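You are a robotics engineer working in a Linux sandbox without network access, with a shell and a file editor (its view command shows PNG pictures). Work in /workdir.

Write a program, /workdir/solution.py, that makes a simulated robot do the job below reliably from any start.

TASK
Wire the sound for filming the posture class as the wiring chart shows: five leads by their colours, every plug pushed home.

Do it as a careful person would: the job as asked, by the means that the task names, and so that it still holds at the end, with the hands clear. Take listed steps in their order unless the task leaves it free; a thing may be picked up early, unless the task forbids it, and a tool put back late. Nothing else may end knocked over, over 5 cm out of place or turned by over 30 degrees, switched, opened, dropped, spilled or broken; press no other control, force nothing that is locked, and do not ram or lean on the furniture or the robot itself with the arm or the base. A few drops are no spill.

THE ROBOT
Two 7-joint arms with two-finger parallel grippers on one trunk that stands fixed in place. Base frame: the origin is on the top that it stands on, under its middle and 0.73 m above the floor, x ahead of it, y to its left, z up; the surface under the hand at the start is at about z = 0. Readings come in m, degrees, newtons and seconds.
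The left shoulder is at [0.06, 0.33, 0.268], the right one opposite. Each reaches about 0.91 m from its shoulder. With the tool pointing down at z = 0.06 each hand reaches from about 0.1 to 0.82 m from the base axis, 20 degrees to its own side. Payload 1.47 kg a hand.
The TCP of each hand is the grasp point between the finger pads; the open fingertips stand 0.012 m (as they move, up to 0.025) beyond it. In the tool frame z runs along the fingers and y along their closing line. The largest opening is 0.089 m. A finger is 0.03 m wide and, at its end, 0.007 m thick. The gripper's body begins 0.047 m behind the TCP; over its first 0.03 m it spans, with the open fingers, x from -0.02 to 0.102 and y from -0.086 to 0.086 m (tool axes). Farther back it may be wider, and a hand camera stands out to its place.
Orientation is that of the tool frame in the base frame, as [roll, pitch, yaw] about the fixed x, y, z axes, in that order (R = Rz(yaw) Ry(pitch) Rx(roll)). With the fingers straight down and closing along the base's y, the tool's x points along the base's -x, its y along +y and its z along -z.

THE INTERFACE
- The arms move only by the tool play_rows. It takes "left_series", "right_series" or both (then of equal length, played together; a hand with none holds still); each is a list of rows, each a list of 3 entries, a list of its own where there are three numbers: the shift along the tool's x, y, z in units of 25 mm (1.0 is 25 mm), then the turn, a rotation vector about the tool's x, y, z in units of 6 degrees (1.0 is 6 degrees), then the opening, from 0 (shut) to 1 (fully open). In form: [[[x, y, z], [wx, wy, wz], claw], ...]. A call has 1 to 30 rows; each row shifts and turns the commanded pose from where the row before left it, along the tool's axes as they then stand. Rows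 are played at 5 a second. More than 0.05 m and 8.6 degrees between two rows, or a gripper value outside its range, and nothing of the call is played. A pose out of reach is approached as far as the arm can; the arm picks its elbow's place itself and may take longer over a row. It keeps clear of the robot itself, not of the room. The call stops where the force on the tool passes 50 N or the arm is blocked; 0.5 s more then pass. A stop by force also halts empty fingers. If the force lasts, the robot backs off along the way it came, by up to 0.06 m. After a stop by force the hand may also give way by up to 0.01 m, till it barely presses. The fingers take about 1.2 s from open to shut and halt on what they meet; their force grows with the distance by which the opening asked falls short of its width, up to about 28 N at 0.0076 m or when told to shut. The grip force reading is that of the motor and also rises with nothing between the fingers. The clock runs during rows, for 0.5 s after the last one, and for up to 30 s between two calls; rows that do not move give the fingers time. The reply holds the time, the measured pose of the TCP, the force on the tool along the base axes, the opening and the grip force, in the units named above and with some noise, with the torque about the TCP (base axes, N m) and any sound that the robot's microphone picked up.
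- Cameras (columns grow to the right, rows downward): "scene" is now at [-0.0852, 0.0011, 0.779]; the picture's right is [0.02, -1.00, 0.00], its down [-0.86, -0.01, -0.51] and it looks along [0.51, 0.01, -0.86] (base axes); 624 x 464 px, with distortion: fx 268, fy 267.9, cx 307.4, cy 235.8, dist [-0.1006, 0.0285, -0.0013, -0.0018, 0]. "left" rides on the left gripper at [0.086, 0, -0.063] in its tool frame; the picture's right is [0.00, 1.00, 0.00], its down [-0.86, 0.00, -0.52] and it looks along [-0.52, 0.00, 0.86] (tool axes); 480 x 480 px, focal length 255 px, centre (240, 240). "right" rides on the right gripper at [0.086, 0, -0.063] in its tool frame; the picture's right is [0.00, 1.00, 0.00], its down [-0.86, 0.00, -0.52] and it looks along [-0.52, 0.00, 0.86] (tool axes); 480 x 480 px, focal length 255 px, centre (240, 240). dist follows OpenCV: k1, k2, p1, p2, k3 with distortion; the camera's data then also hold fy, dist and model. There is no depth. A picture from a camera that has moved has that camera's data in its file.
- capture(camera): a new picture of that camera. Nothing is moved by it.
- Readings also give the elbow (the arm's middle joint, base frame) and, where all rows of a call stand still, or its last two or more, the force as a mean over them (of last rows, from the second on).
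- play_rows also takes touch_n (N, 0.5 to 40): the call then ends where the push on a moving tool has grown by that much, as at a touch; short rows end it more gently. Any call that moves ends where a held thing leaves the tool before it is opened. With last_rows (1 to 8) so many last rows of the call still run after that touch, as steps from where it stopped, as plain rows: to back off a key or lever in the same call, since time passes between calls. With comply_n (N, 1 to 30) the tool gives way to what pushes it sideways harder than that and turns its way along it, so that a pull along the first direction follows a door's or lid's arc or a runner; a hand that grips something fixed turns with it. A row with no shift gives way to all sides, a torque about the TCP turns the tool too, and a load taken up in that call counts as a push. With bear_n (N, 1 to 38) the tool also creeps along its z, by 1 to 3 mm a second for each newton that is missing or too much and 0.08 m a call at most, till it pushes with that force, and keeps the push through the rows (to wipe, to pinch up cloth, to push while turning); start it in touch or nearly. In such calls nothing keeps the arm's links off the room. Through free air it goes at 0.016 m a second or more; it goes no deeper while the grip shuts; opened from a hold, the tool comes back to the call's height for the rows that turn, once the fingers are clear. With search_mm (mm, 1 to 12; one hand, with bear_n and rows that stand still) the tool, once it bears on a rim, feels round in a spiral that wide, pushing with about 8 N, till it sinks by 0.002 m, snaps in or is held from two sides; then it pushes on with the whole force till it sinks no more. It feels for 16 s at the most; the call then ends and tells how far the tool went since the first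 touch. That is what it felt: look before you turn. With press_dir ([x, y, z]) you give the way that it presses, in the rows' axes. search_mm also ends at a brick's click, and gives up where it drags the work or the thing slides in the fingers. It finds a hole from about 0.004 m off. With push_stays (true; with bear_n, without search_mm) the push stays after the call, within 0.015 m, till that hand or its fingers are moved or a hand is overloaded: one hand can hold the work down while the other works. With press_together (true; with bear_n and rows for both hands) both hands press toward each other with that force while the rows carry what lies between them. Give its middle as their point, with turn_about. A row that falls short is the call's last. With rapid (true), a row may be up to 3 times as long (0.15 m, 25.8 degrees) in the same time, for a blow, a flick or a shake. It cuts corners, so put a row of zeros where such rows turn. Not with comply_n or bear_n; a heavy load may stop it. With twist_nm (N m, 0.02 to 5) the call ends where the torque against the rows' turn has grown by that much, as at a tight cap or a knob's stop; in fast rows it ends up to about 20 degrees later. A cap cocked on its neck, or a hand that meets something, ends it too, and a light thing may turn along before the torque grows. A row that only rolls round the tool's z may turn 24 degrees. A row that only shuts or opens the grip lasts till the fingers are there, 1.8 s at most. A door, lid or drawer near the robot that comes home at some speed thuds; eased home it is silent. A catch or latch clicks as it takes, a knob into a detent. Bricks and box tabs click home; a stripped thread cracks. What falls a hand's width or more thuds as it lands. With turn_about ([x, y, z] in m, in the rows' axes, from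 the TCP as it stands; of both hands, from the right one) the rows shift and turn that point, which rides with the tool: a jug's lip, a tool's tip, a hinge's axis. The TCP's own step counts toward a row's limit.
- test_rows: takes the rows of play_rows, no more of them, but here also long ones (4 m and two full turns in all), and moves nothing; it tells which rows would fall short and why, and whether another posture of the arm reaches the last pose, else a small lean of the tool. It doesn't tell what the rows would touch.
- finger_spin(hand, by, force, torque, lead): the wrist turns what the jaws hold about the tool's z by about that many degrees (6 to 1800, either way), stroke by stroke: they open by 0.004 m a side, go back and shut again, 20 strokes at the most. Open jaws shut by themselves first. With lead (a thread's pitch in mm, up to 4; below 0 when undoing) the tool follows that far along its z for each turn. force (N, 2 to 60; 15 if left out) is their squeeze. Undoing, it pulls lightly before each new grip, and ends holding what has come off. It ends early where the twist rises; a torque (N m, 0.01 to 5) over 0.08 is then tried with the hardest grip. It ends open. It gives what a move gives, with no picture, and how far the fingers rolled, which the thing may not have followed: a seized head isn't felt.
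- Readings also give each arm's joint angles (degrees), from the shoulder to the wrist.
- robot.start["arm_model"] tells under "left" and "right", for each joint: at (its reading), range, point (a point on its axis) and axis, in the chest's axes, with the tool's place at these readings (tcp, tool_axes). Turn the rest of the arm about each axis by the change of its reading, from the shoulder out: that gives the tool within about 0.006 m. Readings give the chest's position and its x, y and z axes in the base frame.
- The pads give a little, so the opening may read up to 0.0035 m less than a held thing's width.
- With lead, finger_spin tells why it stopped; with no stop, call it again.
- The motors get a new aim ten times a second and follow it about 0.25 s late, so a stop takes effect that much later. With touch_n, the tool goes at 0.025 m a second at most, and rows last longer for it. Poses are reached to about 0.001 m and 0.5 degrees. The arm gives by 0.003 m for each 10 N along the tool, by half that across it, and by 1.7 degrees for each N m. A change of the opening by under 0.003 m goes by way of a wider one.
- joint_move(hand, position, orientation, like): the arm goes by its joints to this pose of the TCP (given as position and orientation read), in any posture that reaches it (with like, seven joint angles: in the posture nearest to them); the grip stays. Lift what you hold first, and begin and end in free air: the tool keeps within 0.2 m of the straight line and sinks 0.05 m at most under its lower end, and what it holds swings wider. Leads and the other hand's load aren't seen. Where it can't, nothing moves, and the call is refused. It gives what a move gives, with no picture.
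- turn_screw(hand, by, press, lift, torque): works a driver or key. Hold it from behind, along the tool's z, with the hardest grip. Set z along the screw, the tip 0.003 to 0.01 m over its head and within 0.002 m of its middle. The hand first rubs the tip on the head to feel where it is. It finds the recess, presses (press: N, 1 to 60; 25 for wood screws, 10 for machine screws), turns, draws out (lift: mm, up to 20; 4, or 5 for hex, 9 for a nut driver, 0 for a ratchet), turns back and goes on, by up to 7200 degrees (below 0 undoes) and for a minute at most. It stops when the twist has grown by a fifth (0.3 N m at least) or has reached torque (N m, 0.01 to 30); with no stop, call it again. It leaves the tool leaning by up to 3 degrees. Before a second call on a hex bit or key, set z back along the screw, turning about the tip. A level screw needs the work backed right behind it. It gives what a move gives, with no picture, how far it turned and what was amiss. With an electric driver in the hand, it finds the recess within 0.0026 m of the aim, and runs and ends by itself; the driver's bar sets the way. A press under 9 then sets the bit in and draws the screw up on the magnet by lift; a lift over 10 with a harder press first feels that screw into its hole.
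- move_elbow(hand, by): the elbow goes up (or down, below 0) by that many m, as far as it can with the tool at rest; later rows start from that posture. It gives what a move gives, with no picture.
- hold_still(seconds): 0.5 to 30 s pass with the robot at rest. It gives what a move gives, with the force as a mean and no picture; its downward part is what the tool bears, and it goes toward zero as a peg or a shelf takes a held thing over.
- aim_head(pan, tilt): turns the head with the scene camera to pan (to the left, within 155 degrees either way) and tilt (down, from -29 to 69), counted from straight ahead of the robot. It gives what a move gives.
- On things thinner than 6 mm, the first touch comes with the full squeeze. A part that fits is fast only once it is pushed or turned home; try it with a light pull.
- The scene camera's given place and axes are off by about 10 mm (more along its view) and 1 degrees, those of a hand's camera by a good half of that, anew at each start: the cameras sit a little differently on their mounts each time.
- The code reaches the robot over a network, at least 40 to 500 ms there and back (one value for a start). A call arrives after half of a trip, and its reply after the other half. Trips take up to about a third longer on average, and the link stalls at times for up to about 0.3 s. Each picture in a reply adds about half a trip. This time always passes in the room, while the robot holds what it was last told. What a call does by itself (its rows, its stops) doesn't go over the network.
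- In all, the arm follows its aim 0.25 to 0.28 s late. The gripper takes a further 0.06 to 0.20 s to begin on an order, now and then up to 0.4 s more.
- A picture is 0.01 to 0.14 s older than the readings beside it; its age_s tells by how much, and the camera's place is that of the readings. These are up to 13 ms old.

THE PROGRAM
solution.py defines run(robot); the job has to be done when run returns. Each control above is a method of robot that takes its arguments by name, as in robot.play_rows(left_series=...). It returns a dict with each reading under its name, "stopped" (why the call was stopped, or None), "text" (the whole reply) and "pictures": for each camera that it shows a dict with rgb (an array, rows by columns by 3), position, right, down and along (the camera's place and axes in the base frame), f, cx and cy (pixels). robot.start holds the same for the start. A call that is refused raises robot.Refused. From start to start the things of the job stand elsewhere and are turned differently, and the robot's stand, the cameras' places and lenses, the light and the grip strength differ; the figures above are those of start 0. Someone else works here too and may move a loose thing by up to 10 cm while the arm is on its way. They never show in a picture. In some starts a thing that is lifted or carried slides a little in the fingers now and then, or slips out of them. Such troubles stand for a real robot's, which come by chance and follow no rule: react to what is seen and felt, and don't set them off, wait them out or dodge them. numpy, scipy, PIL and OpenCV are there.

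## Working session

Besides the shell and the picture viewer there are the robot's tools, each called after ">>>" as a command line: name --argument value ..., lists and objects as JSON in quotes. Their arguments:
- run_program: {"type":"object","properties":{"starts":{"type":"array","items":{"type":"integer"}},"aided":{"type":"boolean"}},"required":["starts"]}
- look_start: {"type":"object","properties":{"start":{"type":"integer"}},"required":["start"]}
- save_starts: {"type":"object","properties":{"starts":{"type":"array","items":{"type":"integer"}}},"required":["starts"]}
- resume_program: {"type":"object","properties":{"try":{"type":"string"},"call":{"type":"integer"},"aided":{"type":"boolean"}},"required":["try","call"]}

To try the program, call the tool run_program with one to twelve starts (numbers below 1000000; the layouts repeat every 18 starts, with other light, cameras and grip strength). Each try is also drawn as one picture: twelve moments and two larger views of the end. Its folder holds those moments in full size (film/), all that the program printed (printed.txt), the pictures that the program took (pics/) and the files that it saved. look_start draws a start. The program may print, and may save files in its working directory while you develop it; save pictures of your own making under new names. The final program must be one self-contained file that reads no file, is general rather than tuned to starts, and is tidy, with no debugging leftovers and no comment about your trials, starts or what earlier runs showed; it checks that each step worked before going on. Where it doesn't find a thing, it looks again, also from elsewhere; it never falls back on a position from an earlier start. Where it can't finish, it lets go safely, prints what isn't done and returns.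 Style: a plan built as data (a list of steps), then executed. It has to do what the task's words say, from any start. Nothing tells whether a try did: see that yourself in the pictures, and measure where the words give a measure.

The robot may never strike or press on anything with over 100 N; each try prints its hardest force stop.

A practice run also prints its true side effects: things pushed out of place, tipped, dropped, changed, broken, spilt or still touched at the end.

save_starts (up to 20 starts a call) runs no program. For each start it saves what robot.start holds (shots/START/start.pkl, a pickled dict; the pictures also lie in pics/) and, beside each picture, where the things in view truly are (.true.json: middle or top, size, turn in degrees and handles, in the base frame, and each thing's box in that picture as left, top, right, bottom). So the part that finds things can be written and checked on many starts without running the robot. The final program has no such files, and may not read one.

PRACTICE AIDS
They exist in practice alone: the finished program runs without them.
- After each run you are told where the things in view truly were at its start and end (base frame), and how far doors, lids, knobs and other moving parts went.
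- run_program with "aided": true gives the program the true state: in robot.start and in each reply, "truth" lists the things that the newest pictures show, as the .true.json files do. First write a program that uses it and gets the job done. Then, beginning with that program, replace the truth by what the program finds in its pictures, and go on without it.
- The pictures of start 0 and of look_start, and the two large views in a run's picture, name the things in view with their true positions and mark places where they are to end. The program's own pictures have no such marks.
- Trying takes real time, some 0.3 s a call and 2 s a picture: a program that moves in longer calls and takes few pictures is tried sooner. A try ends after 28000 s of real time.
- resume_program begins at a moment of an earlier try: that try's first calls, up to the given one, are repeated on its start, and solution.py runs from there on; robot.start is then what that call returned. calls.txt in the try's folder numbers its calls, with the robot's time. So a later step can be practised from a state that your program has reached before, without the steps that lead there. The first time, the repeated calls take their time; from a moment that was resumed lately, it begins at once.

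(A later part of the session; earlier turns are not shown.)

```bash
cd /workdir && cat src/p4.py
```

```text
# ---------------------------------------------------------------- grasps

GRIP_BACK = 0.022
SHIFT_LIFT = 0.04
JUST_OFF = 0.0008


@dataclass(frozen=True)
class Grasp:
    """A way to take a lying plug: how far behind its shoulder, and how the hand is turned, leant and rolled.

    Farther back the grasp is on the cable, which may run aside of the plug's axis, bent away from it and at a higher level.
    """
    back: float = GRIP_BACK
    skew: float = 0
    lean: float = 50
    roll: float = 0
    aside: float = 0
    bend: float = 0
    level: float = JUST_OFF
    on_cable: bool = False

    @property
    def tail(self):
        return np.hypot(self.back, self.aside)

    @property
    def penalty(self):
        place = 2.5 + 15 * (self.tail + self.level) if self.on_cable else 50 * abs(self.back - 0.016)
        return place + abs(wrap(2 * self.skew)) / 6.5 + abs(self.roll) / 4

    @property
    def tread(self):
        """Half the length over which the pads come down beside the plug."""
        return 0.008 if self.lean > 40 else 0.016

    def width(self, lead):
        return 2 * (CABLE_RADIUS if self.on_cable else lead.radius)

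    def gap(self, lead):
        a, play = np.radians(self.skew), 0.005 if self.on_cable else 0.002 if self.roll else 0.0035
        return self.width(lead) / abs(np.cos(a)) + 2 * (self.tread * abs(np.tan(a)) + play)

    def spot(self, plug):
        return np.r_[(plug.at(-self.back) + self.aside * np.cross(UP, plug.direction))[:2], self.width(plug.lead) / 2]

    def azimuth(self, plug):
        return azimuth_of(plug.direction) + self.bend + self.skew

    def pose(self, plug):
        """The hand's pose with the fingers astride the plug and their lowest corner at the grasp's level."""
        roll = axis_rotation(heading(self.azimuth(plug)), np.radians(self.roll))
        R = roll @ leaning(self.azimuth(plug), self.lean)
        p = self.spot(plug) - R @ [-FINGER_HALF * np.sign(self.lean), 0, FINGER_END]
        outer = self.gap(plug.lead) / 2 + FINGER_THICK
        lowest = min((p + R @ [x, y, FINGER_END])[2] for x, y in product((-FINGER_HALF, FINGER_HALF), (-outer, outer)))
        return p + roll[:, 2] * (self.level - lowest) / roll[2, 2], R

    def squared(self, plug):
        """The plug as it lies once the pads have shut on it."""
        direction = heading(azimuth_of(plug.direction) + wrap(2 * self.skew) / 2)
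        return Plug(plug.lead, plug.at(-self.back) + direction * self.back, direction)

    def crowding(self, plug, views):
        """Square millimetres of stray cable under the fingers and between them; at a cable, also of what runs over it."""
        grid = level_grid(np.r_[self.spot(plug)[:2], self.level + 0.002], self.tread - 0.001,
                          self.gap(plug.lead) / 2 + FINGER_THICK, 0.001, self.azimuth(plug))
        others = set(LEADS) - {plug.lead}
        if self.on_cable:
            return overhung(views, grid, others).sum()
        return (covered(views, grid, others) if self.back > BODY else covered(views, grid, LEADS, plug)).sum()


APPROACH_PENALTIES = {0: 0, 15: 0.4, -15: 0.6, 30: 1.2, -30: 2.5, 45: 3, -45: 5}
DRAWN_OUT, CANT, SLANTS = 0.035, 37, (32, -20, 32, -20)
RAKE_STROKES = (None, (-0.003, 0.026), (-0.003, 0.032), (0.022, -0.004))
PLUGGING_GRASPS = [Grasp(skew=skew) for skew in (0, 6, -6, 12, -12)]
PULLING_GRASPS = [Grasp(BODY + FINGER_HALF + 0.003, skew + reverse, 0) for skew, reverse in product((0, 12, -12), (0, 180))]
SHIFTING_GRASPS = [Grasp(back, skew + reverse, lean, roll)
                   for back, reverse in product((0.022, 0.014, 0.006, 0.033), (0, 180))
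                   for skew, lean, roll in [*product((0, 15, -15, 30, -30), (50, 25, 0), (0,)),
                                            *product((0, 15, -15), (0, 25), (10, -10, 18, -18))]]


def cable_grasps(plug, course):
    """Grasps along the course of the cable behind the plug."""
    grasps = []
    for nearer, point, farther in islice(zip(course, course[1:], course[2:]), 0, None, 2):
        offset, bend = point - plug.shoulder, azimuth_of(nearer - farther) - azimuth_of(plug.direction)
        levels = {max(point[2] - sink, JUST_OFF) for sink in (0.008, 0.0017)} if point[2] > 0.008 else {JUST_OFF}
        grasps += [Grasp(-dot(offset, plug.direction), reverse, lean, 0, dot(offset, np.cross(UP, plug.direction)), bend, level, True)
                   for reverse, lean, level in product((0, 180), (0, 30), levels)]
    return [grasp for grasp in grasps if grasp.tail > BODY + RELIEF]


def trailing(end, start, goal):
    """Where the end of a cable comes to lie when a point of it is drawn over the table from the start to the goal."""
    tail, way = (end - start) * [1, 1, 0], (goal - start) * [1, 1, 0]
    angle = 2 * np.arctan(np.tan(angle_about(UP, -way, tail) / 2) * np.exp(-norm(way) / norm(tail)))
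    return goal + norm(tail) * heading(azimuth_of(-way) + np.degrees(angle))


def upright_pose(held, place, approach):
    """The hand's pose, reaching in towards that azimuth, with the held plug upright and its shoulder at the place."""
    R = leaning(approach + 180, -40)
    pointing = R @ held.direction
    R = axis_rotation(unit(pointing - UP), np.pi) @ axis_rotation(pointing, np.pi) @ R
    return place - R @ held.shoulder, R


def in_tool(plug, pose):
    return plug.carried(pose, (np.zeros(3), np.eye(3)))


def in_room(held, pose):
    return held.carried((np.zeros(3), np.eye(3)), pose)


def at_level(pose, z):
    return np.r_[pose[0][:2], z], pose[1]


def effort(plug, place):
    """How much of a move it is from where a plug lies to another place."""
    return norm(place.at(-GRIP_BACK) - plug.at(-GRIP_BACK)) / 0.06 + abs(np.degrees(angle_about(UP, plug.direction, place.direction))) / 25


def picking_routes(arm, grasp, plug, height):
    """The arm's routes to look at a plug, take it and lift it to that height; the elbow may sink on the way down."""
    pose = grasp.pose(plug)
    stops = [(shifted(pose, UP * 0.09), 0.012), (shifted(pose, UP * 0.035), 0.0005), (pose, 0.0005),
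             (at_level(pose, height), 0.015 if height > 0.1 else 0.0005)]
    return arm.routes(stops, gap=grasp.gap(plug.lead), other_at=Arm.PARKED, elbow_room=0.06)


def plugging_stops(held, socket, approach):
    """Stops backwards: with the plug home, over the socket, and in the air before it."""
    home = upright_pose(held, socket.place, approach)
    hover = shifted(home, UP * (held.lead.pin + 0.012))
    before = at_level(shifted(hover, -heading(approach) * 0.07), max(CARRY_HEIGHT, hover[0][2]))
    return [(home, 0.0005), (hover, 0.004), (before, 0.015)]


def canted(arm, socket, grip, yaw, roll, lift):
    """The pose that holds a gripped device before its row, its tail turned and its underside rolled towards the other arm."""
    ahead, foot = heading(socket.turn), socket.place * [1, 1, 0]
    edge, pivot = foot + arm.side * socket.half_width * np.cross(UP, ahead), foot + 0.03 * ahead
    tip, turn = axis_rotation(ahead, np.radians(-arm.side * roll)), axis_rotation(UP, np.radians(-arm.side * yaw))
    return pivot + turn @ (edge + tip @ (grip[0] - edge) - pivot) + [-DRAWN_OUT, 0, lift], turn @ tip @ grip[1]


@dataclass
class Move:
    """A planned pick; without an approach the plug is only to be shifted to a better place."""
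    cost: float
    arm: Arm
    plug: Plug
    grasp: Grasp
    posture: np.ndarray
    approach: float = None

    def resembles(self, arm, pose):
        p, R = self.grasp.pose(self.plug)
        return arm is self.arm and norm(p - pose[0]) < 0.03 and turn_between(R, pose[1]) < 20


class HoleFinder:
    """What is believed about where the hole's mouth lies from the pin's tip: ahead, to the left and upwards.

    A light tap stops on the panel or, near the hole, lower down in its funnel; each tap narrows the belief.
    """

    STEP = 0.00025

    def __init__(self, lead, doubt):
        self.width, self.depth = lead.pin_radius * 1.2, lead.pin_radius * 1.3
        self.ahead, self.left, self.up = np.meshgrid(*(np.arange(-reach, reach, self.STEP) for reach in (0.011, 0.004, 0.005)), indexing="ij")
        self.belief = np.prod([(1 + (offset / spread) ** 2) ** -power for offset, spread, power in
                               ((self.ahead, doubt, 1.2), (self.left, 0.001, 2), (self.up + 0.0005, 0.0014, 3))], axis=0)

    def miss(self, spot):
        return np.hypot(self.ahead - spot[0], self.left - spot[1])

    def aim(self):
        """The most promising spot for the next tap, at the likeliest level of the panel."""
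        best = ndimage.gaussian_filter(self.belief.sum(axis=2), 0.35 * self.width / self.STEP, mode="constant").argmax()
        return np.array([self.ahead[..., 0].flat[best], self.left[..., 0].flat[best], np.average(self.up, weights=self.belief)])

    def note_tap(self, spot):
        """Takes in where a tap stopped; gives the chance that the pin is in the funnel."""
        miss = self.miss(spot)
        level = self.up - self.depth * np.maximum(1 - miss / self.width, 0)
        self.belief *= np.exp(-0.5 * ((spot[2] - level) / 0.0004) ** 2) + 0.01 + 0.3 * ((miss < 0.0007) & (spot[2] < level))
        self.belief /= self.belief.sum()
        return self.belief[miss < 0.6 * self.width].sum()

    def note_refusal(self, spot):
        """Takes in that the pin did not slide in when it was pressed here."""
        self.belief *= np.clip(self.miss(spot) / (0.6 * self.width), 0.45, 1) ** 3


# ---------------------------------------------------------------- the workplace

SURVEY_STANDS = [((0.33, 0.25, 0.34), 0, 10), ((0.3, 0.46, 0.33), 0, 20), ((0.42, 0.40, 0.35), 120, 5),
                 ((0.38, 0.04, 0.31), 50, 10), ((0.17, -0.04, 0.21), 25, 58), ((0.3, -0.2, 0.34), 0, 10)]
MORE_SURVEY_STANDS = [((0.46, 0.44, 0.38), 150, 5), ((0.38, 0.33, 0.38), 0, 5), ((0.36, 0.14, 0.36), 0, 10),
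                      ((0.44, -0.3, 0.38), 60, 0)]
OVERVIEW_STANDS = [((0.25, 0.21, 0.38), 0, 12)]
MORE_OVERVIEW_STANDS = [((0.38, 0.3, 0.38), 0, 5), ((0.3, 0.46, 0.36), 0, 10), ((0.16, 0.06, 0.33), 0, 5), ((0.36, 0.04, 0.34), 30, 5)]


class Cell:
    """The robot at its table, with what it has seen there."""

    def __init__(self, robot):
        self.robot, self.reading = robot, robot.start
        self.arms = {name: Arm(self, name) for name in HANDS}
        self.sockets, self.views, self.trapped, self.snapped = {}, [], set(), False

    def call(self, control, **arguments):
        try:
            reply = getattr(self.robot, control)(**arguments)
        except self.robot.Refused as refusal:
            log("refused", control, refusal, np.round(arguments.get("like", 0)), [a.joints.round() for a in self.arms.values()], arguments.get("hand"))  #DEV
            raise Refusal(f"{control} was refused: {refusal}") from None
        self.reading = {**self.reading, **reply}
        self.snapped |= "snap" in reply["text"]
        watch(self, control, reply)  #DEV
        return reply

    def anchors(self, lead):
        """Where the lead rises from the sockets that it is plugged into."""
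        return [socket.place + UP * (BODY + RELIEF) for socket in self.sockets.values() if socket.lead == lead]

    def obstacles(self):
        """Upright boxes over the wall, the door, the chart, the things to the right, the devices and their plugs."""
        wall = (0.95, 0, 0, 0.25, 1.0, 1.5)
        if len(self.sockets) < len(PANELS):
            return [wall, (0.82, 0.93, 0, 0.25, 0.5, 1.5), (0.78, 0, 0, 0.25, 1.0, 0.28), (0.4, -0.8, 0, 0.25, 0.42, 0.06),
                    (0.46, 0, 0, 0.14, 0.55, 0.12), (0.48, 0.33, 0, 0.12, 0.18, 0.19)]
        x, y, _ = self.sockets["MUSIC"].place
        return [wall, (x + 0.45, y + 0.98, 0, 0.25, 0.5, 1.5),
                (x + 0.3, y + 0.04, 0, 0.18, 0.22, 0.1), (x + 0.3, y + 0.04, 0, 0.135, 0.22, 0.27),
                (0.3, y - 0.8, 0, 0.2, 0.42, 0.055), (0.7, -0.9, 0, 0.2, 0.42, 0.3)] + self.device_boxes()

    def device_boxes(self):
        standing = [(*socket.place[:2], 0, socket.lead.radius, socket.lead.radius, socket.place[2] + BODY + RELIEF)
                    for socket in self.sockets.values() if socket.lead]
        return standing + [box for socket in self.sockets.values() for box in socket.device_boxes()]

    def among_leads(self, places, allowed=0.0):
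        """Whether a hand at these places would be low over the devices, where the plugged leads arch."""
        front = min((socket.place[0] - 0.03 for socket in self.sockets.values() if socket.lead), default=np.inf)
        return (places[:, 0] > max(front, allowed + 0.02)) & (np.abs(places[:, 1]) < 0.5) & (places[:, 2] < 0.27)

    # ------------------------------------------------------------ looking

    def looks(self, stands, hands=HANDS):
        """Pictures from stands of (camera place, azimuth, tilt), given for the left arm and mirrored for the right."""
        views = []
        for arm in sorted((self.arms[hand] for hand in hands), key=lambda arm: arm.side * arm.pose[0][1]):
            for (x, y, z), azimuth, tilt in stands:
                for make_room in (y < 0.2, True):
                    try:
                        if make_room:
                            arm.other.park()
                        arm.go(camera_pose((x, y * arm.side, z), azimuth * arm.side, tilt))
                        arm.set_gap(FULL_GAP)
                        views.append(arm.look())
                        break
                    except Setback:
                        log("stand", (x, y, z))  #DEV
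                        continue
        return views

    def survey(self, wanted):
        """Finds and names the empty sockets, these above all; the first time, it also learns how the hand cameras sit."""
        arms, sightings, views, found = list(self.arms.values()), [], [], {}
        for stands in (SURVEY_STANDS, MORE_SURVEY_STANDS):
            new = self.looks(stands)
            views += new
            sightings += [(view, pixel) for view in new
                          for pixel in find_rings(view, np.array([0.45, 0, 0.045]), 0.2, 0.58, scales=(0.93, 1.1))]
            if sightings and not self.sockets:
                for tolerance in (0.014, 0.004):
                    calibrate(arms, group_sightings(sightings, tolerance, 2))
            if sightings:
                found = name_sockets(group_sightings(sightings, 0.002, 2), 0.45 if self.sockets else 0.25)
            if wanted <= set(found):
                break
        log("survey", {k: ((v.place - self.sockets[k].place) * 1000).round() for k, v in found.items() if k in self.sockets})  #DEV
        if not self.sockets:
            if not wanted <= set(found):
                raise Setback("not all of the sockets were found")
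            for arm in arms:
                arm.white = colour_cast([view for view in views if view.arm is arm])
            self.sockets = found
        moved = [socket for label, socket in found.items()
                 if not self.sockets[label].lead and norm(socket.place - self.sockets[label].place) < 0.16]
< truncated lines 300-700 >
            if not socket.lead.radius < arm.gap < 2 * socket.lead.radius + 0.008:
                raise Setback(f"the fingers shut to {arm.gap * 1000:.0f} mm on the plug in {socket.label}")
            self.press(arm, home[0][2] + 0.001, idle_force, 23)
            socket.home, socket.proud = self.snapped, max(arm.pose[0][2] - home[0][2] - 0.006, 0.003)
            log("AFRESH", socket.label, socket.home, round(socket.proud, 4), truth(self, Plug(socket.lead, socket.place, -UP)))  #DEV
            arm.let_go(2 * socket.lead.radius + 0.009)
            if socket.home:
                return

    def back_out(self, arm, lead):
        """Takes the open hand away from a plug, so far that no loop of its lead can reach the fingers."""
        start, back = arm.pose, -arm.pose[1][:, 2]
        arm.slide(shifted(start, UP * 0.015 + unit(back * [1, 1, 0]) * 0.04))
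        far = len(self.anchors(lead)) == 2 and len(arm.options(shifted(start, back * 0.23))[0])
        arm.draw_back(start[0] + back * (0.23 if far else 0.135))

    def plug_in(self, arm, socket):
        """Carries the held plug to the socket, pushes it home and lets go."""
        lead = arm.holding.held.lead
        arm.rise(CARRY_HEIGHT)
        arm.check_hold()
        routes = sorted(self.plugging_routes(arm, arm.holding.held, socket), key=lambda route: route[0] + norm(route[2] - arm.joints) / 60)
        _, approach, _ = routes[arm.travel([before for _, _, before in routes[:60]])]
        log("before", approach, arm.joints.round(), brief(arm))  #DEV
        arm.check_hold()
        arm.look()  #DEV
        try:
            home = self.line_up(arm, socket, approach)
            self.call("hold_still", seconds=0.8)
            idle_force = arm.reading("force")
            self.straighten(arm, self.feel_in(arm, shifted(home, UP * lead.pin), approach))
            push = self.press(arm, home[0][2] - 0.008, idle_force, 19)
            if not self.snapped and (push < 6 or arm.pose[0][2] > home[0][2] + 0.55 * lead.pin):
                raise Setback(f"the {lead.colour} plug did not go into {socket.label}")
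        except Setback:
            socket.failed_approaches.append(approach)
            _, (hover, _), (before, _) = plugging_stops(arm.holding.held, socket, approach)
            arm.slide(at_level(arm.pose, max(hover[0][2], arm.pose[0][2])), step=0.005)
            arm.slide(before)
            raise
        socket.lead, socket.home, socket.proud = lead, self.snapped, max(arm.pose[0][2] - home[0][2], 0.002)
        arm.look()  #DEV
        log("DONE", socket.label, socket.home, truth(self, Plug(lead, socket.place, -UP)))  #DEV
        arm.let_go(2 * lead.radius + 0.009)
        if not socket.home:
            self.seat(arm, socket, at_level(arm.pose, home[0][2]))
        self.back_out(arm, lead)
        arm.look()  #DEV

    def push_home(self, socket):
        """Comes back to a plug that stands in its socket but has not snapped in."""
        lying = Plug(socket.lead, UP * socket.lead.radius, heading(0))
        held = in_tool(lying, Grasp().pose(lying))
        routes = [(*route, arm) for arm in self.arms.values() for route in self.plugging_routes(arm, held, socket)]
        if not routes:
            raise Setback(f"no hand can get at the plug in {socket.label}")
        _, approach, before, arm = min(routes, key=lambda route: route[0])
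        socket.failed_approaches.append(approach)
        home = upright_pose(held, socket.place, approach)
        arm.other.park()
        arm.set_gap(2 * socket.lead.radius + 0.012)
        arm.travel([before])
        arm.slide(shifted(home, UP * 0.03 - heading(approach) * 0.04))
        if not arm.slide(shifted(home, UP * (socket.proud + 0.007)), touch_n=3):
            self.seat(arm, socket, home)
        self.back_out(arm, socket.lead)

    def connect(self, lead, label, partner):
        """Sees to it that a plug of the lead is home in the socket."""
        socket = self.sockets[label]
        if not socket.lead:
            self.plug_in(self.fetch(lead, socket, self.sockets[partner]), socket)
        elif not socket.home:
            self.push_home(socket)
        if not socket.home:
            raise Setback(f"the {lead.colour} plug has not snapped into {label}")

    def fetch(self, lead, socket, partner):
        """Takes the lead's end for the socket, first shifting it if it cannot be taken as it lies; gives the arm that has it.

        An end that is not seen, or still lies where two tries failed, is drawn out by its cable.
        """
        side = np.sign(socket.place[1] - partner.place[1])
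        for _ in range(4):
            log("==", lead.colour, socket.label, "t", self.reading["time"])  #DEV
            self.look_over()
            plug = max(self.find_plugs(lead), key=lambda plug: side * plug.shoulder[1], default=None)
            self.track(socket)
            socket.plug_places += [plug.shoulder] if plug else []
            if not plug or sum(norm(place - plug.shoulder) < 0.025 for place in socket.plug_places) % 3 == 0:
                self.draw_out(lead, plug, socket, partner)
                continue
            move = self.close_in(plug, partial(self.plan_move, socket), socket.earlier_moves)
            if self.pick(move):
                return move.arm
            self.lay_down(move.arm, socket)
        raise Setback(f"the {lead.colour} plug could not be taken so that it fits {socket.label}")

    # ------------------------------------------------------------ before and after

    def grip_device(self, arm, socket):
        """Takes a small device by its sides; gives the hand's pose there."""
        choices, gap = [], 2 * socket.half_width + 0.008
        for lean in (-3, -6, -10, -15, -20):
            grip = np.r_[(socket.place - 0.006 * heading(socket.turn))[:2], 0.033], leaning(socket.turn + 180, lean)
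            stops = [(shifted(grip, -grip[1][:, 2] * 0.1), 0.015), (grip, -0.002)]
            stops += [(canted(arm, socket, grip, yaw, roll, 0), -np.inf)
                      for yaw, roll in ((0, 0), (0, CANT / 2), (0, CANT), (SLANTS[0] / 2, CANT), (SLANTS[0], CANT))]
            choices += [(cost, chain[0], grip) for chain, cost in zip(*arm.routes(stops, gap=gap))]
        if not choices:
            raise Setback(f"no hand can get at the device with {socket.label}")
        _, posture, grip = min(choices, key=lambda choice: choice[0])
        log("grip device", socket.label, arm.name, posture.round(), grip[1][:, 2].round(2))  #DEV
        arm.set_gap(gap)
        arm.travel([posture])
        if arm.slide(grip, touch_n=5):
            raise Setback(f"the hand met something at the device with {socket.label}")
        arm.set_gap(0.0)
        if arm.gap < gap - 0.018:
            raise Setback(f"the fingers missed the device with {socket.label}")
        return grip

    def work_loose(self, puller, socket, grip):
        """Pulls the lead from under the canted device, which is turned either way in turn; tells whether it came free."""
        holder, (far, R) = puller.other, puller.pose
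        foot, span = np.r_[socket.place[:2] - [DRAWN_OUT, 0], far[2]], norm((far - socket.place)[:2])
        away = unit(np.array([-0.075, puller.side * span, 0]))

        def pull(stretch, **limits):
            return puller.slide((foot + away * (span + stretch), axis_rotation(heading(90), np.radians(22)) @ R), **limits)

        def hold(*attitude):
            holder.slide(canted(holder, socket, grip, *attitude), step=0.005, touch_n=15)

        for yaw in SLANTS:
            pull(-0.03, touch_n=4)
            for attitude in ((0, 0, 0.008), (0, CANT, 0.005), (yaw, CANT, 0.005), (yaw, CANT, 0.001)):
                hold(*attitude)
            if pull(0.07, step=0.004, touch_n=6):
                puller.slide(shifted(puller.pose, away * 0.05), step=0.002, touch_n=28)
            log("pulled", yaw, round((dot(puller.pose[0] - foot, away) - span) * 1000), brief(puller), brief(holder), ((holder.pose[0] - canted(holder, socket, grip, yaw, CANT, 0)[0]) * 1000).round(), turn_between(holder.pose[1], canted(holder, socket, grip, yaw, CANT, 0)[1]).round(), holder.joints.round()); holder.look()  #DEV
            puller.check_hold()
            puller.slide(shifted(puller.pose, -away * 0.04))
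            for attitude in ((0, CANT, 0.005), (0, 0, 0.02)):
                hold(*attitude)
            stuck = pull(0.15, step=0.005, touch_n=4)
            log("tug", stuck, round((dot(puller.pose[0] - foot, away) - span) * 1000), brief(puller), brief(holder)); holder.look()  #DEV
            if not stuck:
                return True
        pull(-0.03, touch_n=4)
        return False

    def unwedge(self, socket, plug):
        """Frees a cable that is wedged under a small device: one hand holds the device, the other pulls the far plug."""
        puller = self.arms[HANDS[int(plug.shoulder[1] < socket.place[1])]]
        holder = puller.other
        self.pick(self.close_in(plug, partial(self.plan_shifting, PULLING_GRASPS, [puller], []), []))
        start = puller.pose
        puller.rise(start[0][2] + 0.015)
        grip = self.grip_device(holder, socket)
        try:
            holder.slide(shifted(grip, UP * 0.008), step=0.004)
            if self.work_loose(puller, socket, grip):
                self.trapped.discard(plug.lead)
        finally:
            holder.slide(canted(holder, socket, grip, 0, 0, 0.012), step=0.005, touch_n=15)
            holder.slide(shifted(grip, UP * 0.012), step=0.005, touch_n=15)
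            holder.slide(grip, step=0.002, touch_n=20)
            log("put back", ((holder.pose[0] - grip[0]) * 1000).round(), brief(holder)); holder.look()  #DEV
            holder.let_go(2 * socket.half_width + 0.008)
            holder.slide(shifted(holder.pose, -grip[1][:, 2] * 0.1))
        holder.rise(0.2)
        holder.park()
        puller.holding.plug = puller.holding.plug.carried(at_level(start, 0), (puller.pose[0] * [1, 1, 0], start[1]))
        self.lay_down(puller)

    def wedged_lead(self):
        """The socket of a small device under which a cable runs, with that lead's farther plug; None if there is none."""
        for lead in LEADS:
            plugs = self.find_plugs(lead)
            for plug in plugs:
                course = [plug.at(-BODY), plug.at(-BODY - RELIEF)] + cable_behind(self.views, plug, 0.09)
                onward = course[-1] + heading(azimuth_of(course[-1] - course[-2])) * np.arange(0, 0.115 - 0.01 * len(course), 0.005)[:, None]
                for socket in self.sockets.values():
                    if not socket.on_mixer and box_distance(onward, socket.device_boxes()[:1]).min() == 0:
                        return socket, max(plugs, key=lambda other: norm(other.shoulder - socket.place))
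        return None

    def free_leads(self):
        """Sees to it that no lead runs under a small device, which it would drag along."""
        self.look_over()
        wedged = self.wedged_lead()
        if wedged:
            socket, plug = wedged
            self.trapped.add(plug.lead)
            self.track(socket)
            self.unwedge(socket, plug)
            self.look_over()
            self.track(socket)
            if plug.lead in self.trapped:
                raise Setback(f"the {plug.lead.colour} lead is still held under the device with {socket.label}")
        self.trapped.clear()

    def top_first(self, leads):
        """The leads in an order in which those on top come first, else as near to the given one as may be."""
        under = {lead: overlaid(self.views, lead) for lead in leads}
        log("overlay", [(a.colour, b.colour, round(v)) for a in leads for b, v in under[a].items() if v > 2])  #DEV
        return min(permutations(leads), key=lambda order: sum(min(under[first][later], 20) + 2 * (leads.index(first) > leads.index(later))
                                                              for first, later in combinations(order, 2)))

    def inspect(self):
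        """Looks whether the plugs are still in: a socket is empty again if its ring shows with no plug over it."""
        self.look_over()
        for socket in self.sockets.values():
            body = socket.place + UP * np.linspace(0.006, 0.024, 7)[None, :, None]
            if socket.lead and self.ring_sightings(socket, self.views) and all(
                    view.sample(view.tint(socket.lead), body).mean() < 0.2 for view in self.views):
                log("EMPTY AGAIN", socket.label)  #DEV
                socket.lead, socket.home = None, False

    def withdraw(self):
        for arm in self.arms.values():
            arm.rise(CARRY_HEIGHT)
            arm.park()


# ---------------------------------------------------------------- the job

CHART = {GREEN: ("MUSIC OUT", "MUSIC"), BLUE: ("CAM IN", "CAM"), YELLOW: ("CLIP OUT", "CLIP"),
         PURPLE: ("SPKR IN", "SPKR"), RED: ("MIC OUT", "MIC")}


@dataclass
class Step:
    """A piece of the job in words, and the method of the cell, with its arguments, that does it."""
    words: str
    action: object
    arguments: tuple = ()


PREPARING = [Step("find the sockets", Cell.survey, (set(PANELS),))]
FREEING = [Step("free the leads that run under a device", Cell.free_leads)]
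FINISHING = [Step("take the hands clear", Cell.withdraw)]
ROUNDS, TRIES, TIME_LIMIT = 4, 4, 4000
TIME_LIMIT = 2400  #DEV


def wiring_plan(cell):
    """The steps still to do, lead by lead; each lead goes into its device first, which keeps the cable off the mixer."""
    steps = [Step(f"plug the {lead.colour} lead into {label}", Cell.connect, (lead, label, partner))
             for lead in cell.top_first([lead for lead in CHART if lead not in cell.trapped])
             for label, partner in permutations(CHART[lead]) if not cell.sockets[label].home]
    return steps and steps + [Step("look the wiring over", Cell.inspect)]


def execute(cell, plan):
    """Carries out the steps in turn; a step that meets a setback is tried again, and then passed over."""
    for step in plan:
        for _ in range(TRIES):
            if cell.reading["time"] > TIME_LIMIT and step not in FINISHING:
                break
            try:
                step.action(cell, *step.arguments)
                break
            except Setback as setback:
                log("SETBACK", step.words, setback)  #DEV
                print(f"Setback in the step '{step.words}': {setback}.")
                with suppress(Setback):
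                    cell.recover()


def run(robot):
    cell = Cell(robot)
    for arm in cell.arms.values():
        arm.rise(0.28)
    execute(cell, PREPARING)
    if cell.sockets:
        execute(cell, FREEING)
        for _ in range(ROUNDS):
            execute(cell, wiring_plan(cell))
    execute(cell, FINISHING)
    missing = [label for label in PANELS if label not in cell.sockets or not cell.sockets[label].home]
    print("Not done: no plug is home in " + ", ".join(missing) + "." if missing else "All ten plugs are home.")
```

```bash
cd /workdir && sed -n 298,702p src/p4.py
```

```text
        moved = [socket for label, socket in found.items()
                 if not self.sockets[label].lead and norm(socket.place - self.sockets[label].place) < 0.16]
        for socket in moved:
            self.relocate(self.sockets[socket.label], socket.place, socket.turn)
        for socket in moved:
            self.sockets[socket.label].place = socket.place

    def relocate(self, socket, place, turn):
        """Notes a socket's new place; the other sockets of the mixer go with it."""
        R, old, by = axis_rotation(UP, np.radians(turn - socket.turn)), socket.place, turn - socket.turn
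        for other in self.sockets.values():
            if other is socket or other.on_mixer and socket.on_mixer:
                other.place, other.turn = place + R @ (other.place - old), other.turn + by

    def track(self, socket):
        """Checks a socket's place in the last pictures, else from close by; if it is not where it was, surveys afresh."""
        x, y, _ = socket.place
        close_by = [((x - 0.07, abs(y) + 0.07 * (not socket.on_mixer), 0.35), 0, 10)]
        if not (self.confirm(socket, self.views) or self.confirm(socket, self.looks(close_by, [HANDS[int(y < 0)]]))):
            self.survey({socket.label})

    def confirm(self, socket, views):
        """Whether the pictures show a ring of the socket's device about where it was; if so, notes its place."""
        neighbours = [other for other in self.sockets.values() if other.on_mixer and socket.on_mixer and not other.lead]
        for ring in [socket] + neighbours:
            places = [view.at_height(pixel, ring.place[2]) for view, pixel in self.ring_sightings(ring, views)]
            if places and norm(np.mean(places, axis=0) - ring.place) < (0.008 if ring is socket else 0.003):
                self.relocate(ring, np.mean(places, axis=0), ring.turn)
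                return True
        return False

    def ring_sightings(self, socket, views):
        """The socket's ring in those pictures that show it about where it was; farther off, its label must suit."""
        sightings = []
        for view in views:
            for pixel in find_rings(view, socket.place, 0.008, 0.008, least=0.8)[:1]:
                place = view.at_height(pixel, socket.place[2])
                if norm(place - socket.place) < 0.005 or read_label(place, [view], list(PANELS))[0].argmax() == list(PANELS).index(socket.label):
                    sightings.append((view, pixel))
        return sightings

    def loose_plugs(self, lead, views):
        """The lead's plugs that lie on the table, the surest first; what shows on other things or in a socket is none."""
        plugs, things = [], self.obstacles()
        seen = [(score, plug, view) for view in views for score, plug in lying_plugs(view, lead) if score > 0.68]
        for _, plug, view in sorted(seen, key=lambda sighting: -sighting[0]):
            middle = plug.at(-BODY / 2)
            apart = all(norm(middle - other.at(-BODY / 2)) > 0.015 for other in plugs)
            sight_line = np.linspace(middle + UP * 0.006, view.place, 200)
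            if apart and box_distance(sight_line, things).min() > 0:
                plugs.append(plug)
        return plugs

    def look_over(self):
        self.views = self.looks(OVERVIEW_STANDS)

    def look_further(self):
        if len(self.views) <= 2 * len(OVERVIEW_STANDS):
            self.views += self.looks(MORE_OVERVIEW_STANDS)

    def find_plugs(self, lead):
        """The lead's ends that are not plugged in, from the last look over the table and from more places if need be."""
        wanted = 2 - len(self.anchors(lead))
        if len(self.loose_plugs(lead, self.views)) < wanted:
            self.look_further()
        return self.loose_plugs(lead, self.views)[:wanted]

    def free_end(self, lead, partner):
        """For a plug that does not lie plain to see: a stand-in, as far as may be from the other end's socket, and its cable."""
        plane, points = level_grid(np.array([self.sockets["MUSIC"].place[0] - 0.12, 0, 0]), 0.24, 0.48, 0.003), []
        for layer in (plane + UP * z for z in np.arange(CABLE_RADIUS, 0.1, 0.005)):
            points += list(layer[covered(self.views, layer, [lead]) > 0.8])
        things = self.obstacles()
        points = [point for point in points if box_distance(point, things) > 0]
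        for point in sorted(points, key=lambda point: -norm(point - partner.place))[:200:10]:
            course = max((follow_cable(self.views, lead, point, unit(heading(azimuth) + UP * rise), 0.25)
                          for azimuth, rise in product(range(0, 360, 60), (0, 1.5))),
                         key=lambda course: norm((([point] + course)[-1] - point)[:2]))
            if len(course) > 8:
                return Plug(lead, np.r_[point[:2], lead.radius], heading(azimuth_of(point - course[4]))), course[3:]
        raise Setback(f"the free end of the {lead.colour} lead cannot be made out")

    # ------------------------------------------------------------ planning

    def has_room(self, grasp, plug):
        """Whether the hand fits at the plug, and the plug can turn square to the pads."""
        (p, R), balls, boxes = grasp.pose(plug), hand_balls(grasp.gap(plug.lead)), self.obstacles()
        tip = grasp.squared(plug).at(plug.lead.pin)
        return ((box_distance(p + balls[:, :3] @ R.T, boxes) - balls[:, 3]).min() > 0.0005
                and (grasp.skew % 180 == 0 or box_distance(tip, boxes) > 0.003))

    def loops_over(self, lead, spot, views):
        """Square millimetres of the other, plugged leads that hang about a spot; a finger in such a loop would drag a device."""
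        plugged = [other for other in LEADS if other != lead and self.anchors(other)]
        return overhung(views, level_grid(spot, 0.024, 0.024, 0.002), plugged).sum() * 4 if plugged else 0.0

    def ranked(self, grasps, plug, views, most_crowding):
        """The grasps that have room and are not too crowded, as (penalty, grasp), the best first."""
        loops = cache(lambda *spot: max(self.loops_over(plug.lead, np.array(spot), views) - 100, 0) / 4)
        crowded = [(grasp.crowding(plug, views) + loops(*grasp.spot(plug)), grasp) for grasp in grasps if self.has_room(grasp, plug)]
        return sorted(((grasp.penalty + crowding / 4, grasp) for crowding, grasp in crowded if crowding <= most_crowding),
                      key=lambda pair: pair[0])

    def plugging_routes(self, arm, held, socket):
        """The ways from the air before the socket into it, as (cost, approach, posture before it), the best first."""
        found = []
        for approach, penalty in APPROACH_PENALTIES.items():
            chains, costs = arm.routes(plugging_stops(held, socket, approach), gap=2 * held.lead.radius + 0.009, other_at=Arm.PARKED)
            penalty += 2 * socket.failed_approaches.count(approach)
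            found += [(cost + penalty, approach, chain[-1]) for chain, cost in zip(chains[::4], costs[::4])]
        return sorted(found, key=lambda route: route[0])

    def plan_plugging(self, plug, socket, views, arms, inertia=0.0):
        """The best way to take the plug so that it can go straight into the socket, if there is one that is not awkward."""
        grasps, moves = self.ranked(PLUGGING_GRASPS, plug, views, 12)[:4 if views else 1], []
        for arm in arms:
            ends, pairs = None, []
            for penalty, grasp in grasps:
                pose = grasp.pose(plug)
                if any(move.resembles(arm, pose) for move in socket.earlier_moves):
                    continue
                held = in_tool(grasp.squared(plug), pose)
                chains, costs = picking_routes(arm, grasp, plug, CARRY_HEIGHT)
                if len(chains) and ends is None:
                    ends = self.plugging_routes(arm, held, socket)
                for (chain, cost), (more, approach, before) in product(zip(chains[::3], costs[::3]), ends or []):
                    total = penalty + cost + more + norm(before - chain[-1]) / 60 + inertia * norm(chain[0] - arm.joints)
                    if total < 22 + 2 * len(socket.failed_approaches):
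                        pairs.append((Move(total, arm, plug, grasp, chain[0], approach), chain[-1], before, held))
            pairs.sort(key=lambda pair: pair[0].cost)
            moves += islice((move for move, lifted, before, held in pairs[:10] + pairs[10:400:6]
                             if arm.line_is_clear(lifted, before, held, gap=2 * plug.lead.radius, other_at=Arm.PARKED)), 1)
        return min(moves, key=lambda move: move.cost, default=None)

    def plan_shifting(self, grasps, arms, shunned, plug, views, present):
        """The best of these ways to take the plug or its cable at all; an arm that is present is preferred, and as it stands."""
        ranked = self.ranked(grasps, plug, views, 70)
        for choice, inertia in [([present], 0.02)] * bool(present) + [(arms, 0.0)]:
            best = None
            for (penalty, grasp), arm in product(ranked, choice):
                pose = grasp.pose(plug)
                if best is not None and penalty + 0.5 > best.cost:
                    break
                if any(move.resembles(arm, pose) for move in shunned):
                    continue
                chains, costs = picking_routes(arm, grasp, plug, pose[0][2] + SHIFT_LIFT)
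                costs = costs + penalty + inertia * norm(chains[:, 0] - arm.joints)
                if len(chains) and (best is None or costs.min() < best.cost):
                    best = Move(costs.min(), arm, plug, grasp, chains[costs.argmin(), 0])
            if best:
                return best
        raise Setback(f"no hand can get at the {plug.lead.colour} lead's end")

    def plan_move(self, socket, plug, views, present):
        """A move into the socket, or else to a better place, unlike those that came to nothing before."""
        arms = list(self.arms.values())
        move = present and self.plan_plugging(plug, socket, views, [present], 0.02) or self.plan_plugging(plug, socket, views, arms)
        return move or self.plan_shifting(SHIFTING_GRASPS + cable_grasps(plug, cable_behind(views, plug, 0.22)),
                                          arms, socket.earlier_moves, plug, views, present)

    def free_places(self, plug, grasp, shunned):
        """Places to lay the plug, clear of cables and within its lead's reach, as (cost, plug), the best first."""
        lead, grip, front = plug.lead, grasp.spot(plug), self.sockets["MUSIC"].place[0] - (0.11 if grasp.on_cable else 0.08)
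        table = level_grid(np.array([0.24, 0, 0.003]), 0.2, 0.45, 0.003)
        clutter = overhung(self.views, table, set(LEADS) - {lead}) + 0.3 * covered(self.views, table, [lead], plug)
        clutter, places = cv2.blur(clutter, (17, 17)), []
        leash = min(0.27, lead.length - norm(grip - plug.shoulder) - 0.11)
        for row, column, turn in product(range(0, len(table), 6), range(0, table.shape[1], 9), (0, 25, -25, 50, -50, 80, -80)):
            spot, direction = np.r_[table[row, column, :2], lead.radius], heading(azimuth_of(plug.direction) + turn)
            place = Plug(lead, spot + direction * GRIP_BACK, direction)
            goal = grasp.spot(place)
            if (all(0.15 < x < front + 0.02 * beside and abs(y) < 0.38 for beside, (x, y, _) in enumerate((spot, goal)))
                    and all(norm(goal - anchor) < max(leash, norm(grip - anchor) + 0.02) for anchor in self.anchors(lead))):
                if grasp.on_cable:
                    lag = norm((trailing(plug.shoulder, grip, goal) - place.shoulder)[:2]) / 0.007
                else:
                    lag = max(dot(plug.shoulder - place.shoulder, plug.direction), 0) / 0.05
                repeats = sum(np.exp(-(norm(place.shoulder - earlier) / 0.06) ** 2) for earlier in shunned)
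                places.append((effort(plug, place) + lag + 8 * repeats + 150 * clutter[row, column], place))
        return sorted(places, key=lambda pair: pair[0])

    def resting_places(self, hold, socket):
        """The free places to try: first those from which the plug goes easily into the socket, then those on the way."""
        places = self.free_places(hold.plug, hold.grasp, socket.plug_places[:-1] if socket else [])
        rated = ((cost, place, self.plan_plugging(place, socket, [], self.arms.values())) for cost, place in places[:500] if socket)
        handy = sorted(islice(((cost + move.cost, place) for cost, place, move in rated if move), 25), key=lambda pair: pair[0])
        if handy:
            places.sort(key=lambda pair: pair[0] + 2 * effort(pair[1], handy[0][1]))
        return [place for _, place in handy + places[:400]]

    # ------------------------------------------------------------ taking and laying down

    def look_closely(self, arm, plug):
        """The lying plug as the hand over it sees it, and that picture."""
        view = arm.look()
        score, seen = match_plug(view, view.tint(plug.lead), plug.lead, plug.at(-0.016), UP,
                                 heading(azimuth_of(plug.direction) + np.arange(-40, 41, 10.0)))
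        seen, misfit = fit_plug(seen, [view], np.array([0.01, 0.01, 0.0001, 0.5, 0.002]))
        log("close", round(score, 2), round(misfit, 3), ((seen.shoulder - plug.shoulder) * 1000).round(), truth(self, seen))  #DEV
        if score < 0.5 or misfit > 0.08:
            raise Setback(f"the {plug.lead.colour} plug is not where it was seen")
        return seen, view

    def close_in(self, plug, plan, record):
        """Brings a hand over the plug and measures it from there; gives the move to make, which it also records."""
        moves = [plan(plug, self.views, None)]
        try:
            for _ in range(3):
                move, arm = moves[-1], moves[-1].arm
                log("move", plug.shoulder.round(3), round(float(azimuth_of(plug.direction))), arm.name, move.grasp, move.approach, round(move.cost, 1), move.posture.round())  #DEV
                arm.other.park()
                arm.set_gap(0.055)
                arm.travel([move.posture])
                if move.grasp.on_cable:
                    return move
                plug, view = self.look_closely(arm, plug)
                move = plan(plug, [view], arm)
                moves.append(move)
                if move.arm is arm:
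                    log("then", move.grasp, move.approach, round(move.cost, 1), round(np.abs(move.posture - arm.joints).max()))  #DEV
                    if np.abs(move.posture - arm.joints).max() > 45:
                        arm.rise(0.2)
                    if np.abs(move.posture - arm.joints).max() > 12:
                        arm.travel([move.posture])
                    return move
                arm.rise(CARRY_HEIGHT)
            raise Setback(f"no steady way to take the {plug.lead.colour} plug was found")
        finally:
            record.append(moves[-1])

    def pick(self, move):
        """Takes the plug; tells whether it sits well enough in the fingers to be plugged in."""
        arm, plug, grasp, width = move.arm, move.plug, move.grasp, move.grasp.width(move.plug.lead)
        arm.slide(shifted(grasp.pose(plug), UP * 0.085))
        if not grasp.on_cable:
            seen, _ = self.look_closely(arm, plug)
            if norm(seen.shoulder - plug.shoulder) > 0.008:
                raise Setback(f"the {plug.lead.colour} plug has moved")
            plug = seen
        pose = grasp.pose(plug)
        arm.set_gap(grasp.gap(plug.lead))
        if arm.slide(shifted(pose, UP * 0.015), touch_n=6):
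            log("met", ((arm.pose[0] - pose[0]) * 1000).round(), self.reading["stopped"], brief(arm)); arm.look()  #DEV
            raise Setback(f"the hand met something over the {plug.lead.colour} plug")
        arm.slide(pose, step=0.003, touch_n=4)
        arm.set_gap(0.0)
        short = arm.pose[0][2] - pose[0][2]
        log("shut", arm.gap, ((arm.pose[0] - pose[0]) * 1000).round(1), truth(self, plug))  #DEV
        if not 0.3 * width < arm.gap < width + 0.002:
            raise Setback(f"the fingers shut to {arm.gap * 1000:.0f} mm on the {plug.lead.colour} lead")
        arm.holding = Hold(plug, grasp, arm.gap, in_tool(grasp.squared(plug), arm.pose))
        return move.approach is not None and width - 0.0015 < arm.gap < width + 0.0007 and short < 0.002

    def lay_down(self, arm, socket=None):
        """Lays the held plug on a free part of the table, if possible so that it can be taken for the socket.

        A plug that hangs from its cable is lifted over the other cables, unless it has to come out from under a loop.
        """
        plug, grasp = arm.holding.plug, arm.holding.grasp
        hanging = grasp.on_cable and self.loops_over(plug.lead, plug.at(-BODY / 2), self.views) < 100
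        lift = np.clip(0.8 * grasp.tail * hanging, SHIFT_LIFT, 0.13)
        arm.rise(grasp.pose(plug)[0][2] + SHIFT_LIFT)
        if arm.pose[0][2] < grasp.pose(plug)[0][2] + lift - 0.005:
            arm.slide(at_level(arm.pose, grasp.pose(plug)[0][2] + lift), touch_n=3)
            log("lifted", round(lift, 3), brief(arm)); arm.look()  #DEV
        arm.check_hold()
        for place in self.resting_places(arm.holding, socket):
            pose = replace(grasp, level=JUST_OFF + 0.001).pose(place)
            above = UP * np.clip(arm.pose[0][2] - pose[0][2], lift, max(lift, 0.1)) + 0.4 * (lift - SHIFT_LIFT) * unit(place.shoulder - grasp.spot(place))
            chains, costs = arm.routes([(pose, 0.005), (shifted(pose, above), 0.012)])
            goals = chains[np.argsort(costs + norm(chains[:, -1] - arm.joints) / 40)[:24:3], -1]
            goals = [goal for goal in goals if arm.line_is_clear(arm.joints, goal, arm.holding.held)]
            if goals:
                log("lay", place.shoulder.round(3), round(float(azimuth_of(place.direction))))  #DEV
                arm.travel(goals)
                arm.slide(pose, step=0.005, touch_n=3)
                arm.let_go(arm.gap + 0.009)
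                return arm.rise(CARRY_HEIGHT)
        raise Setback(f"there is no free place for the {plug.lead.colour} plug")

    def draw_out(self, lead, plug, socket, partner):
        """Takes a lead by its cable, wherever that runs, and draws its free end out onto the open table."""
        self.look_further()
        course = cable_behind(self.views, plug, 0.22) if plug else []
        if len(course) < 8:
            plug, course = self.free_end(lead, partner)
        grasps = cable_grasps(plug, course)
        log("draw out", plug.shoulder.round(3), len(grasps), len(self.views), len(course))  #DEV
        plan = partial(self.plan_shifting, grasps, self.arms.values(), socket.earlier_moves)
        move = self.close_in(plug, plan, socket.earlier_moves)
        self.pick(move)
        self.lay_down(move.arm, socket)

    def recover(self):
        """After a setback: lays down what is still held, where it was taken if it is caught, and takes the hands up."""
        for arm in self.arms.values():
            if arm.holding and not arm.holding.caught:
                with suppress(Setback):
                    self.lay_down(arm)
            if arm.holding and arm.gap > 0.001:
                log("recover: no place")  #DEV
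                taken, _ = arm.holding.grasp.pose(arm.holding.plug)
                arm.slide((np.r_[taken[:2], arm.pose[0][2]], arm.pose[1]), touch_n=5)
                arm.slide(at_level(arm.pose, taken[2]), step=0.005, touch_n=3)
            if arm.opening == 0:
                arm.let_go(min(arm.gap + 0.012, FULL_GAP))
                if arm.pose[0][2] < 0.1:
                    arm.draw_back(arm.pose[0] - 0.07 * arm.pose[1][:, 2])
            arm.rise(CARRY_HEIGHT)

    # ------------------------------------------------------------ plugging in

    def line_up(self, arm, socket, approach):
        """Measures the plug in the fingers and the ring under it; gives the hand's pose with the plug home."""
        hold, lead = arm.holding, arm.holding.held.lead
        for _ in range(3):
            if arm.slide(plugging_stops(hold.held, socket, approach)[1][0], touch_n=8):
                raise Setback(f"the hand met something on its way to {socket.label}")
            arm.check_hold()
            view, guess = arm.look(), in_room(hold.held, arm.pose)
            plug = held_plug(view, guess)
            if plug is None:
                raise Setback(f"the {lead.colour} plug cannot be made out in the fingers")
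            slid = dot(plug.shoulder - guess.shoulder, guess.direction)
            hold.held = in_tool(Plug(lead, plug.at(lead.pin) - guess.direction * lead.pin, guess.direction), arm.pose)
            sightings = self.ring_sightings(socket, [view])
            off = view.at_height(sightings[0][1], socket.place[2]) - socket.place if sightings else np.zeros(3)
            log("cover", {l.colour: round(covered(self.views + [view], level_grid(socket.place + UP * 0.003, 0.009, 0.009, 0.001), [l]).sum()) for l in LEADS if covered(self.views + [view], level_grid(socket.place + UP * 0.003, 0.009, 0.009, 0.001), [l]).sum() > 2})  #DEV
            log("hover slid", round(slid * 1000, 1), "side", round(dot(plug.at(lead.pin) - guess.shoulder, arm.pose[1][:, 1]) * 1000, 1), "ring", (off * 1000).round(1) if sightings else None, truth(self, plug), brief(arm))  #DEV
            if sightings:
                along = unit(view.ray(sightings[0][1]) * [1, 1, 0])
                self.relocate(socket, socket.place + off - along * np.clip(dot(off, along), -0.001, 0.001), socket.turn)
            if abs(slid) < 0.003 and norm(off) < 0.004:
                return upright_pose(hold.held, socket.place, approach)
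        raise Setback(f"the {lead.colour} plug does not stay put over {socket.label}")

    def feel_in(self, arm, mouth, approach):
        """Taps with the pin round the hand's pose for the hole's mouth until it slides in; gives how far ahead that was."""
        lead = arm.holding.held.lead
        finder, axes = HoleFinder(lead, 0.002), np.stack([heading(approach), heading(approach + 90), UP], axis=1)

        def spot():
            return (arm.pose[0] - mouth[0]) @ axes

        for _ in range(18):
            aim = finder.aim()
            over = shifted(mouth, axes @ aim + UP * 0.002)
            arm.slide(shifted(over, UP * 0.002), step=0.004)
            arm.slide(over, step=0.002)
            arm.slide(shifted(over, -UP * (0.0045 + finder.depth)), step=0.0007, touch_n=1.5)
            arm.check_hold()
            chance = finder.note_tap(spot())
            log("  tap", (aim * 1000).round(1), (spot() * 1000).round(1), round(chance, 2), brief(arm))  #DEV
            if chance > 0.5 or spot()[2] < aim[2] - finder.depth:
                level = aim[2] - finder.depth
                arm.slide(at_level(arm.pose, mouth[0][2] + level - 0.004), step=0.001, touch_n=6)
                log("  try", (spot() * 1000).round(1), brief(arm))  #DEV
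                if spot()[2] < level - 0.002:
                    return spot()[0]
                finder.note_refusal(spot())
            arm.slide(shifted(arm.pose, UP * max(aim[2] + 0.002 - spot()[2], 0.002)), step=0.004)
        raise Setback("the pin did not find the hole")

    def straighten(self, arm, ahead):
        """A hole found well ahead of its place means a leaning plug: the hand turns about the pin's tip to right it."""
        plug = in_room(arm.holding.held, arm.pose)
        lean = (ahead - np.clip(ahead, -0.0015, 0.0015)) / (GRIP_BACK + plug.lead.pin)
        if abs(lean) > 0.015:
            (p, R), tip = arm.pose, plug.at(plug.lead.pin) - unit(arm.pose[1][:, 2] * [1, 1, 0]) * ahead
            turn = axis_rotation(unit(np.cross(R[:, 2], UP)), np.clip(lean, -0.14, 0.14))
            arm.slide((tip + turn @ (p - tip), turn @ R), step=0.002)
            log("straighten", round(np.degrees(lean), 1), truth(self, plug), brief(arm))  #DEV

    def press(self, arm, floor, idle_force, most_force):
        """Pushes the plug down step by step, giving way to side forces, until it snaps in and bears; gives the last push."""
        self.snapped, push, line = False, np.zeros(3), arm.pose[0]
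        while push[2] < (15 if self.snapped else most_force) and arm.pose[0][2] > floor:
            give = np.clip(0.0002 * push, -0.0012, 0.0012) * (norm(push[:2]) > 1.2)
            line = line + give / 2
            sideways = (give + 0.6 * (line - arm.pose[0])) * [1, 1, 0]
            arm.slide(shifted(arm.pose, sideways - UP * (0.002 if self.snapped else 0.003)), step=0.002, rest=3)
            arm.check_hold()
            push = arm.reading("force") - idle_force
            log("  push", ((arm.pose[0] - [*line[:2], floor + 0.008]) * 1000).round(1), brief(arm))  #DEV
        arm.slide(shifted(arm.pose, UP * 0.0002 * max(push[2] - 3, 0)), step=0.002)
        return push[2]

    def seat(self, arm, socket, home):
        """With the fingers open round a plug that stands in its socket: takes it higher up and pushes it home.

        If it stays a little short, the fingertips first rake the panel beside it, to sweep a cable from under its shoulder.
        """
        ahead = unit(home[1][:, 2] * [1, 1, 0])
        for stroke in RAKE_STROKES:
            if stroke and socket.proud < 0.007:
                start, end = (shifted(home, ahead * reach - UP * 0.0025) for reach in stroke)
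                arm.slide(shifted(start, UP * 0.01), step=0.005, touch_n=4)
                arm.slide(start, step=0.002, touch_n=3)
                arm.slide(at_level(end, arm.pose[0][2]), step=0.002, touch_n=8)
                log("raked", ((arm.pose[0] - home[0]) * 1000).round(1), brief(arm))  #DEV
            arm.slide(shifted(home, UP * (socket.proud + 0.007) + ahead * 0.004), step=0.004, rest=3)
            idle_force = arm.reading("force")
            arm.set_gap(0.0)
            if not socket.lead.radius < arm.gap < 2 * socket.lead.radius + 0.008:
                raise Setback(f"the fingers shut to {arm.gap * 1000:.0f} mm on the plug in {socket.label}")
```

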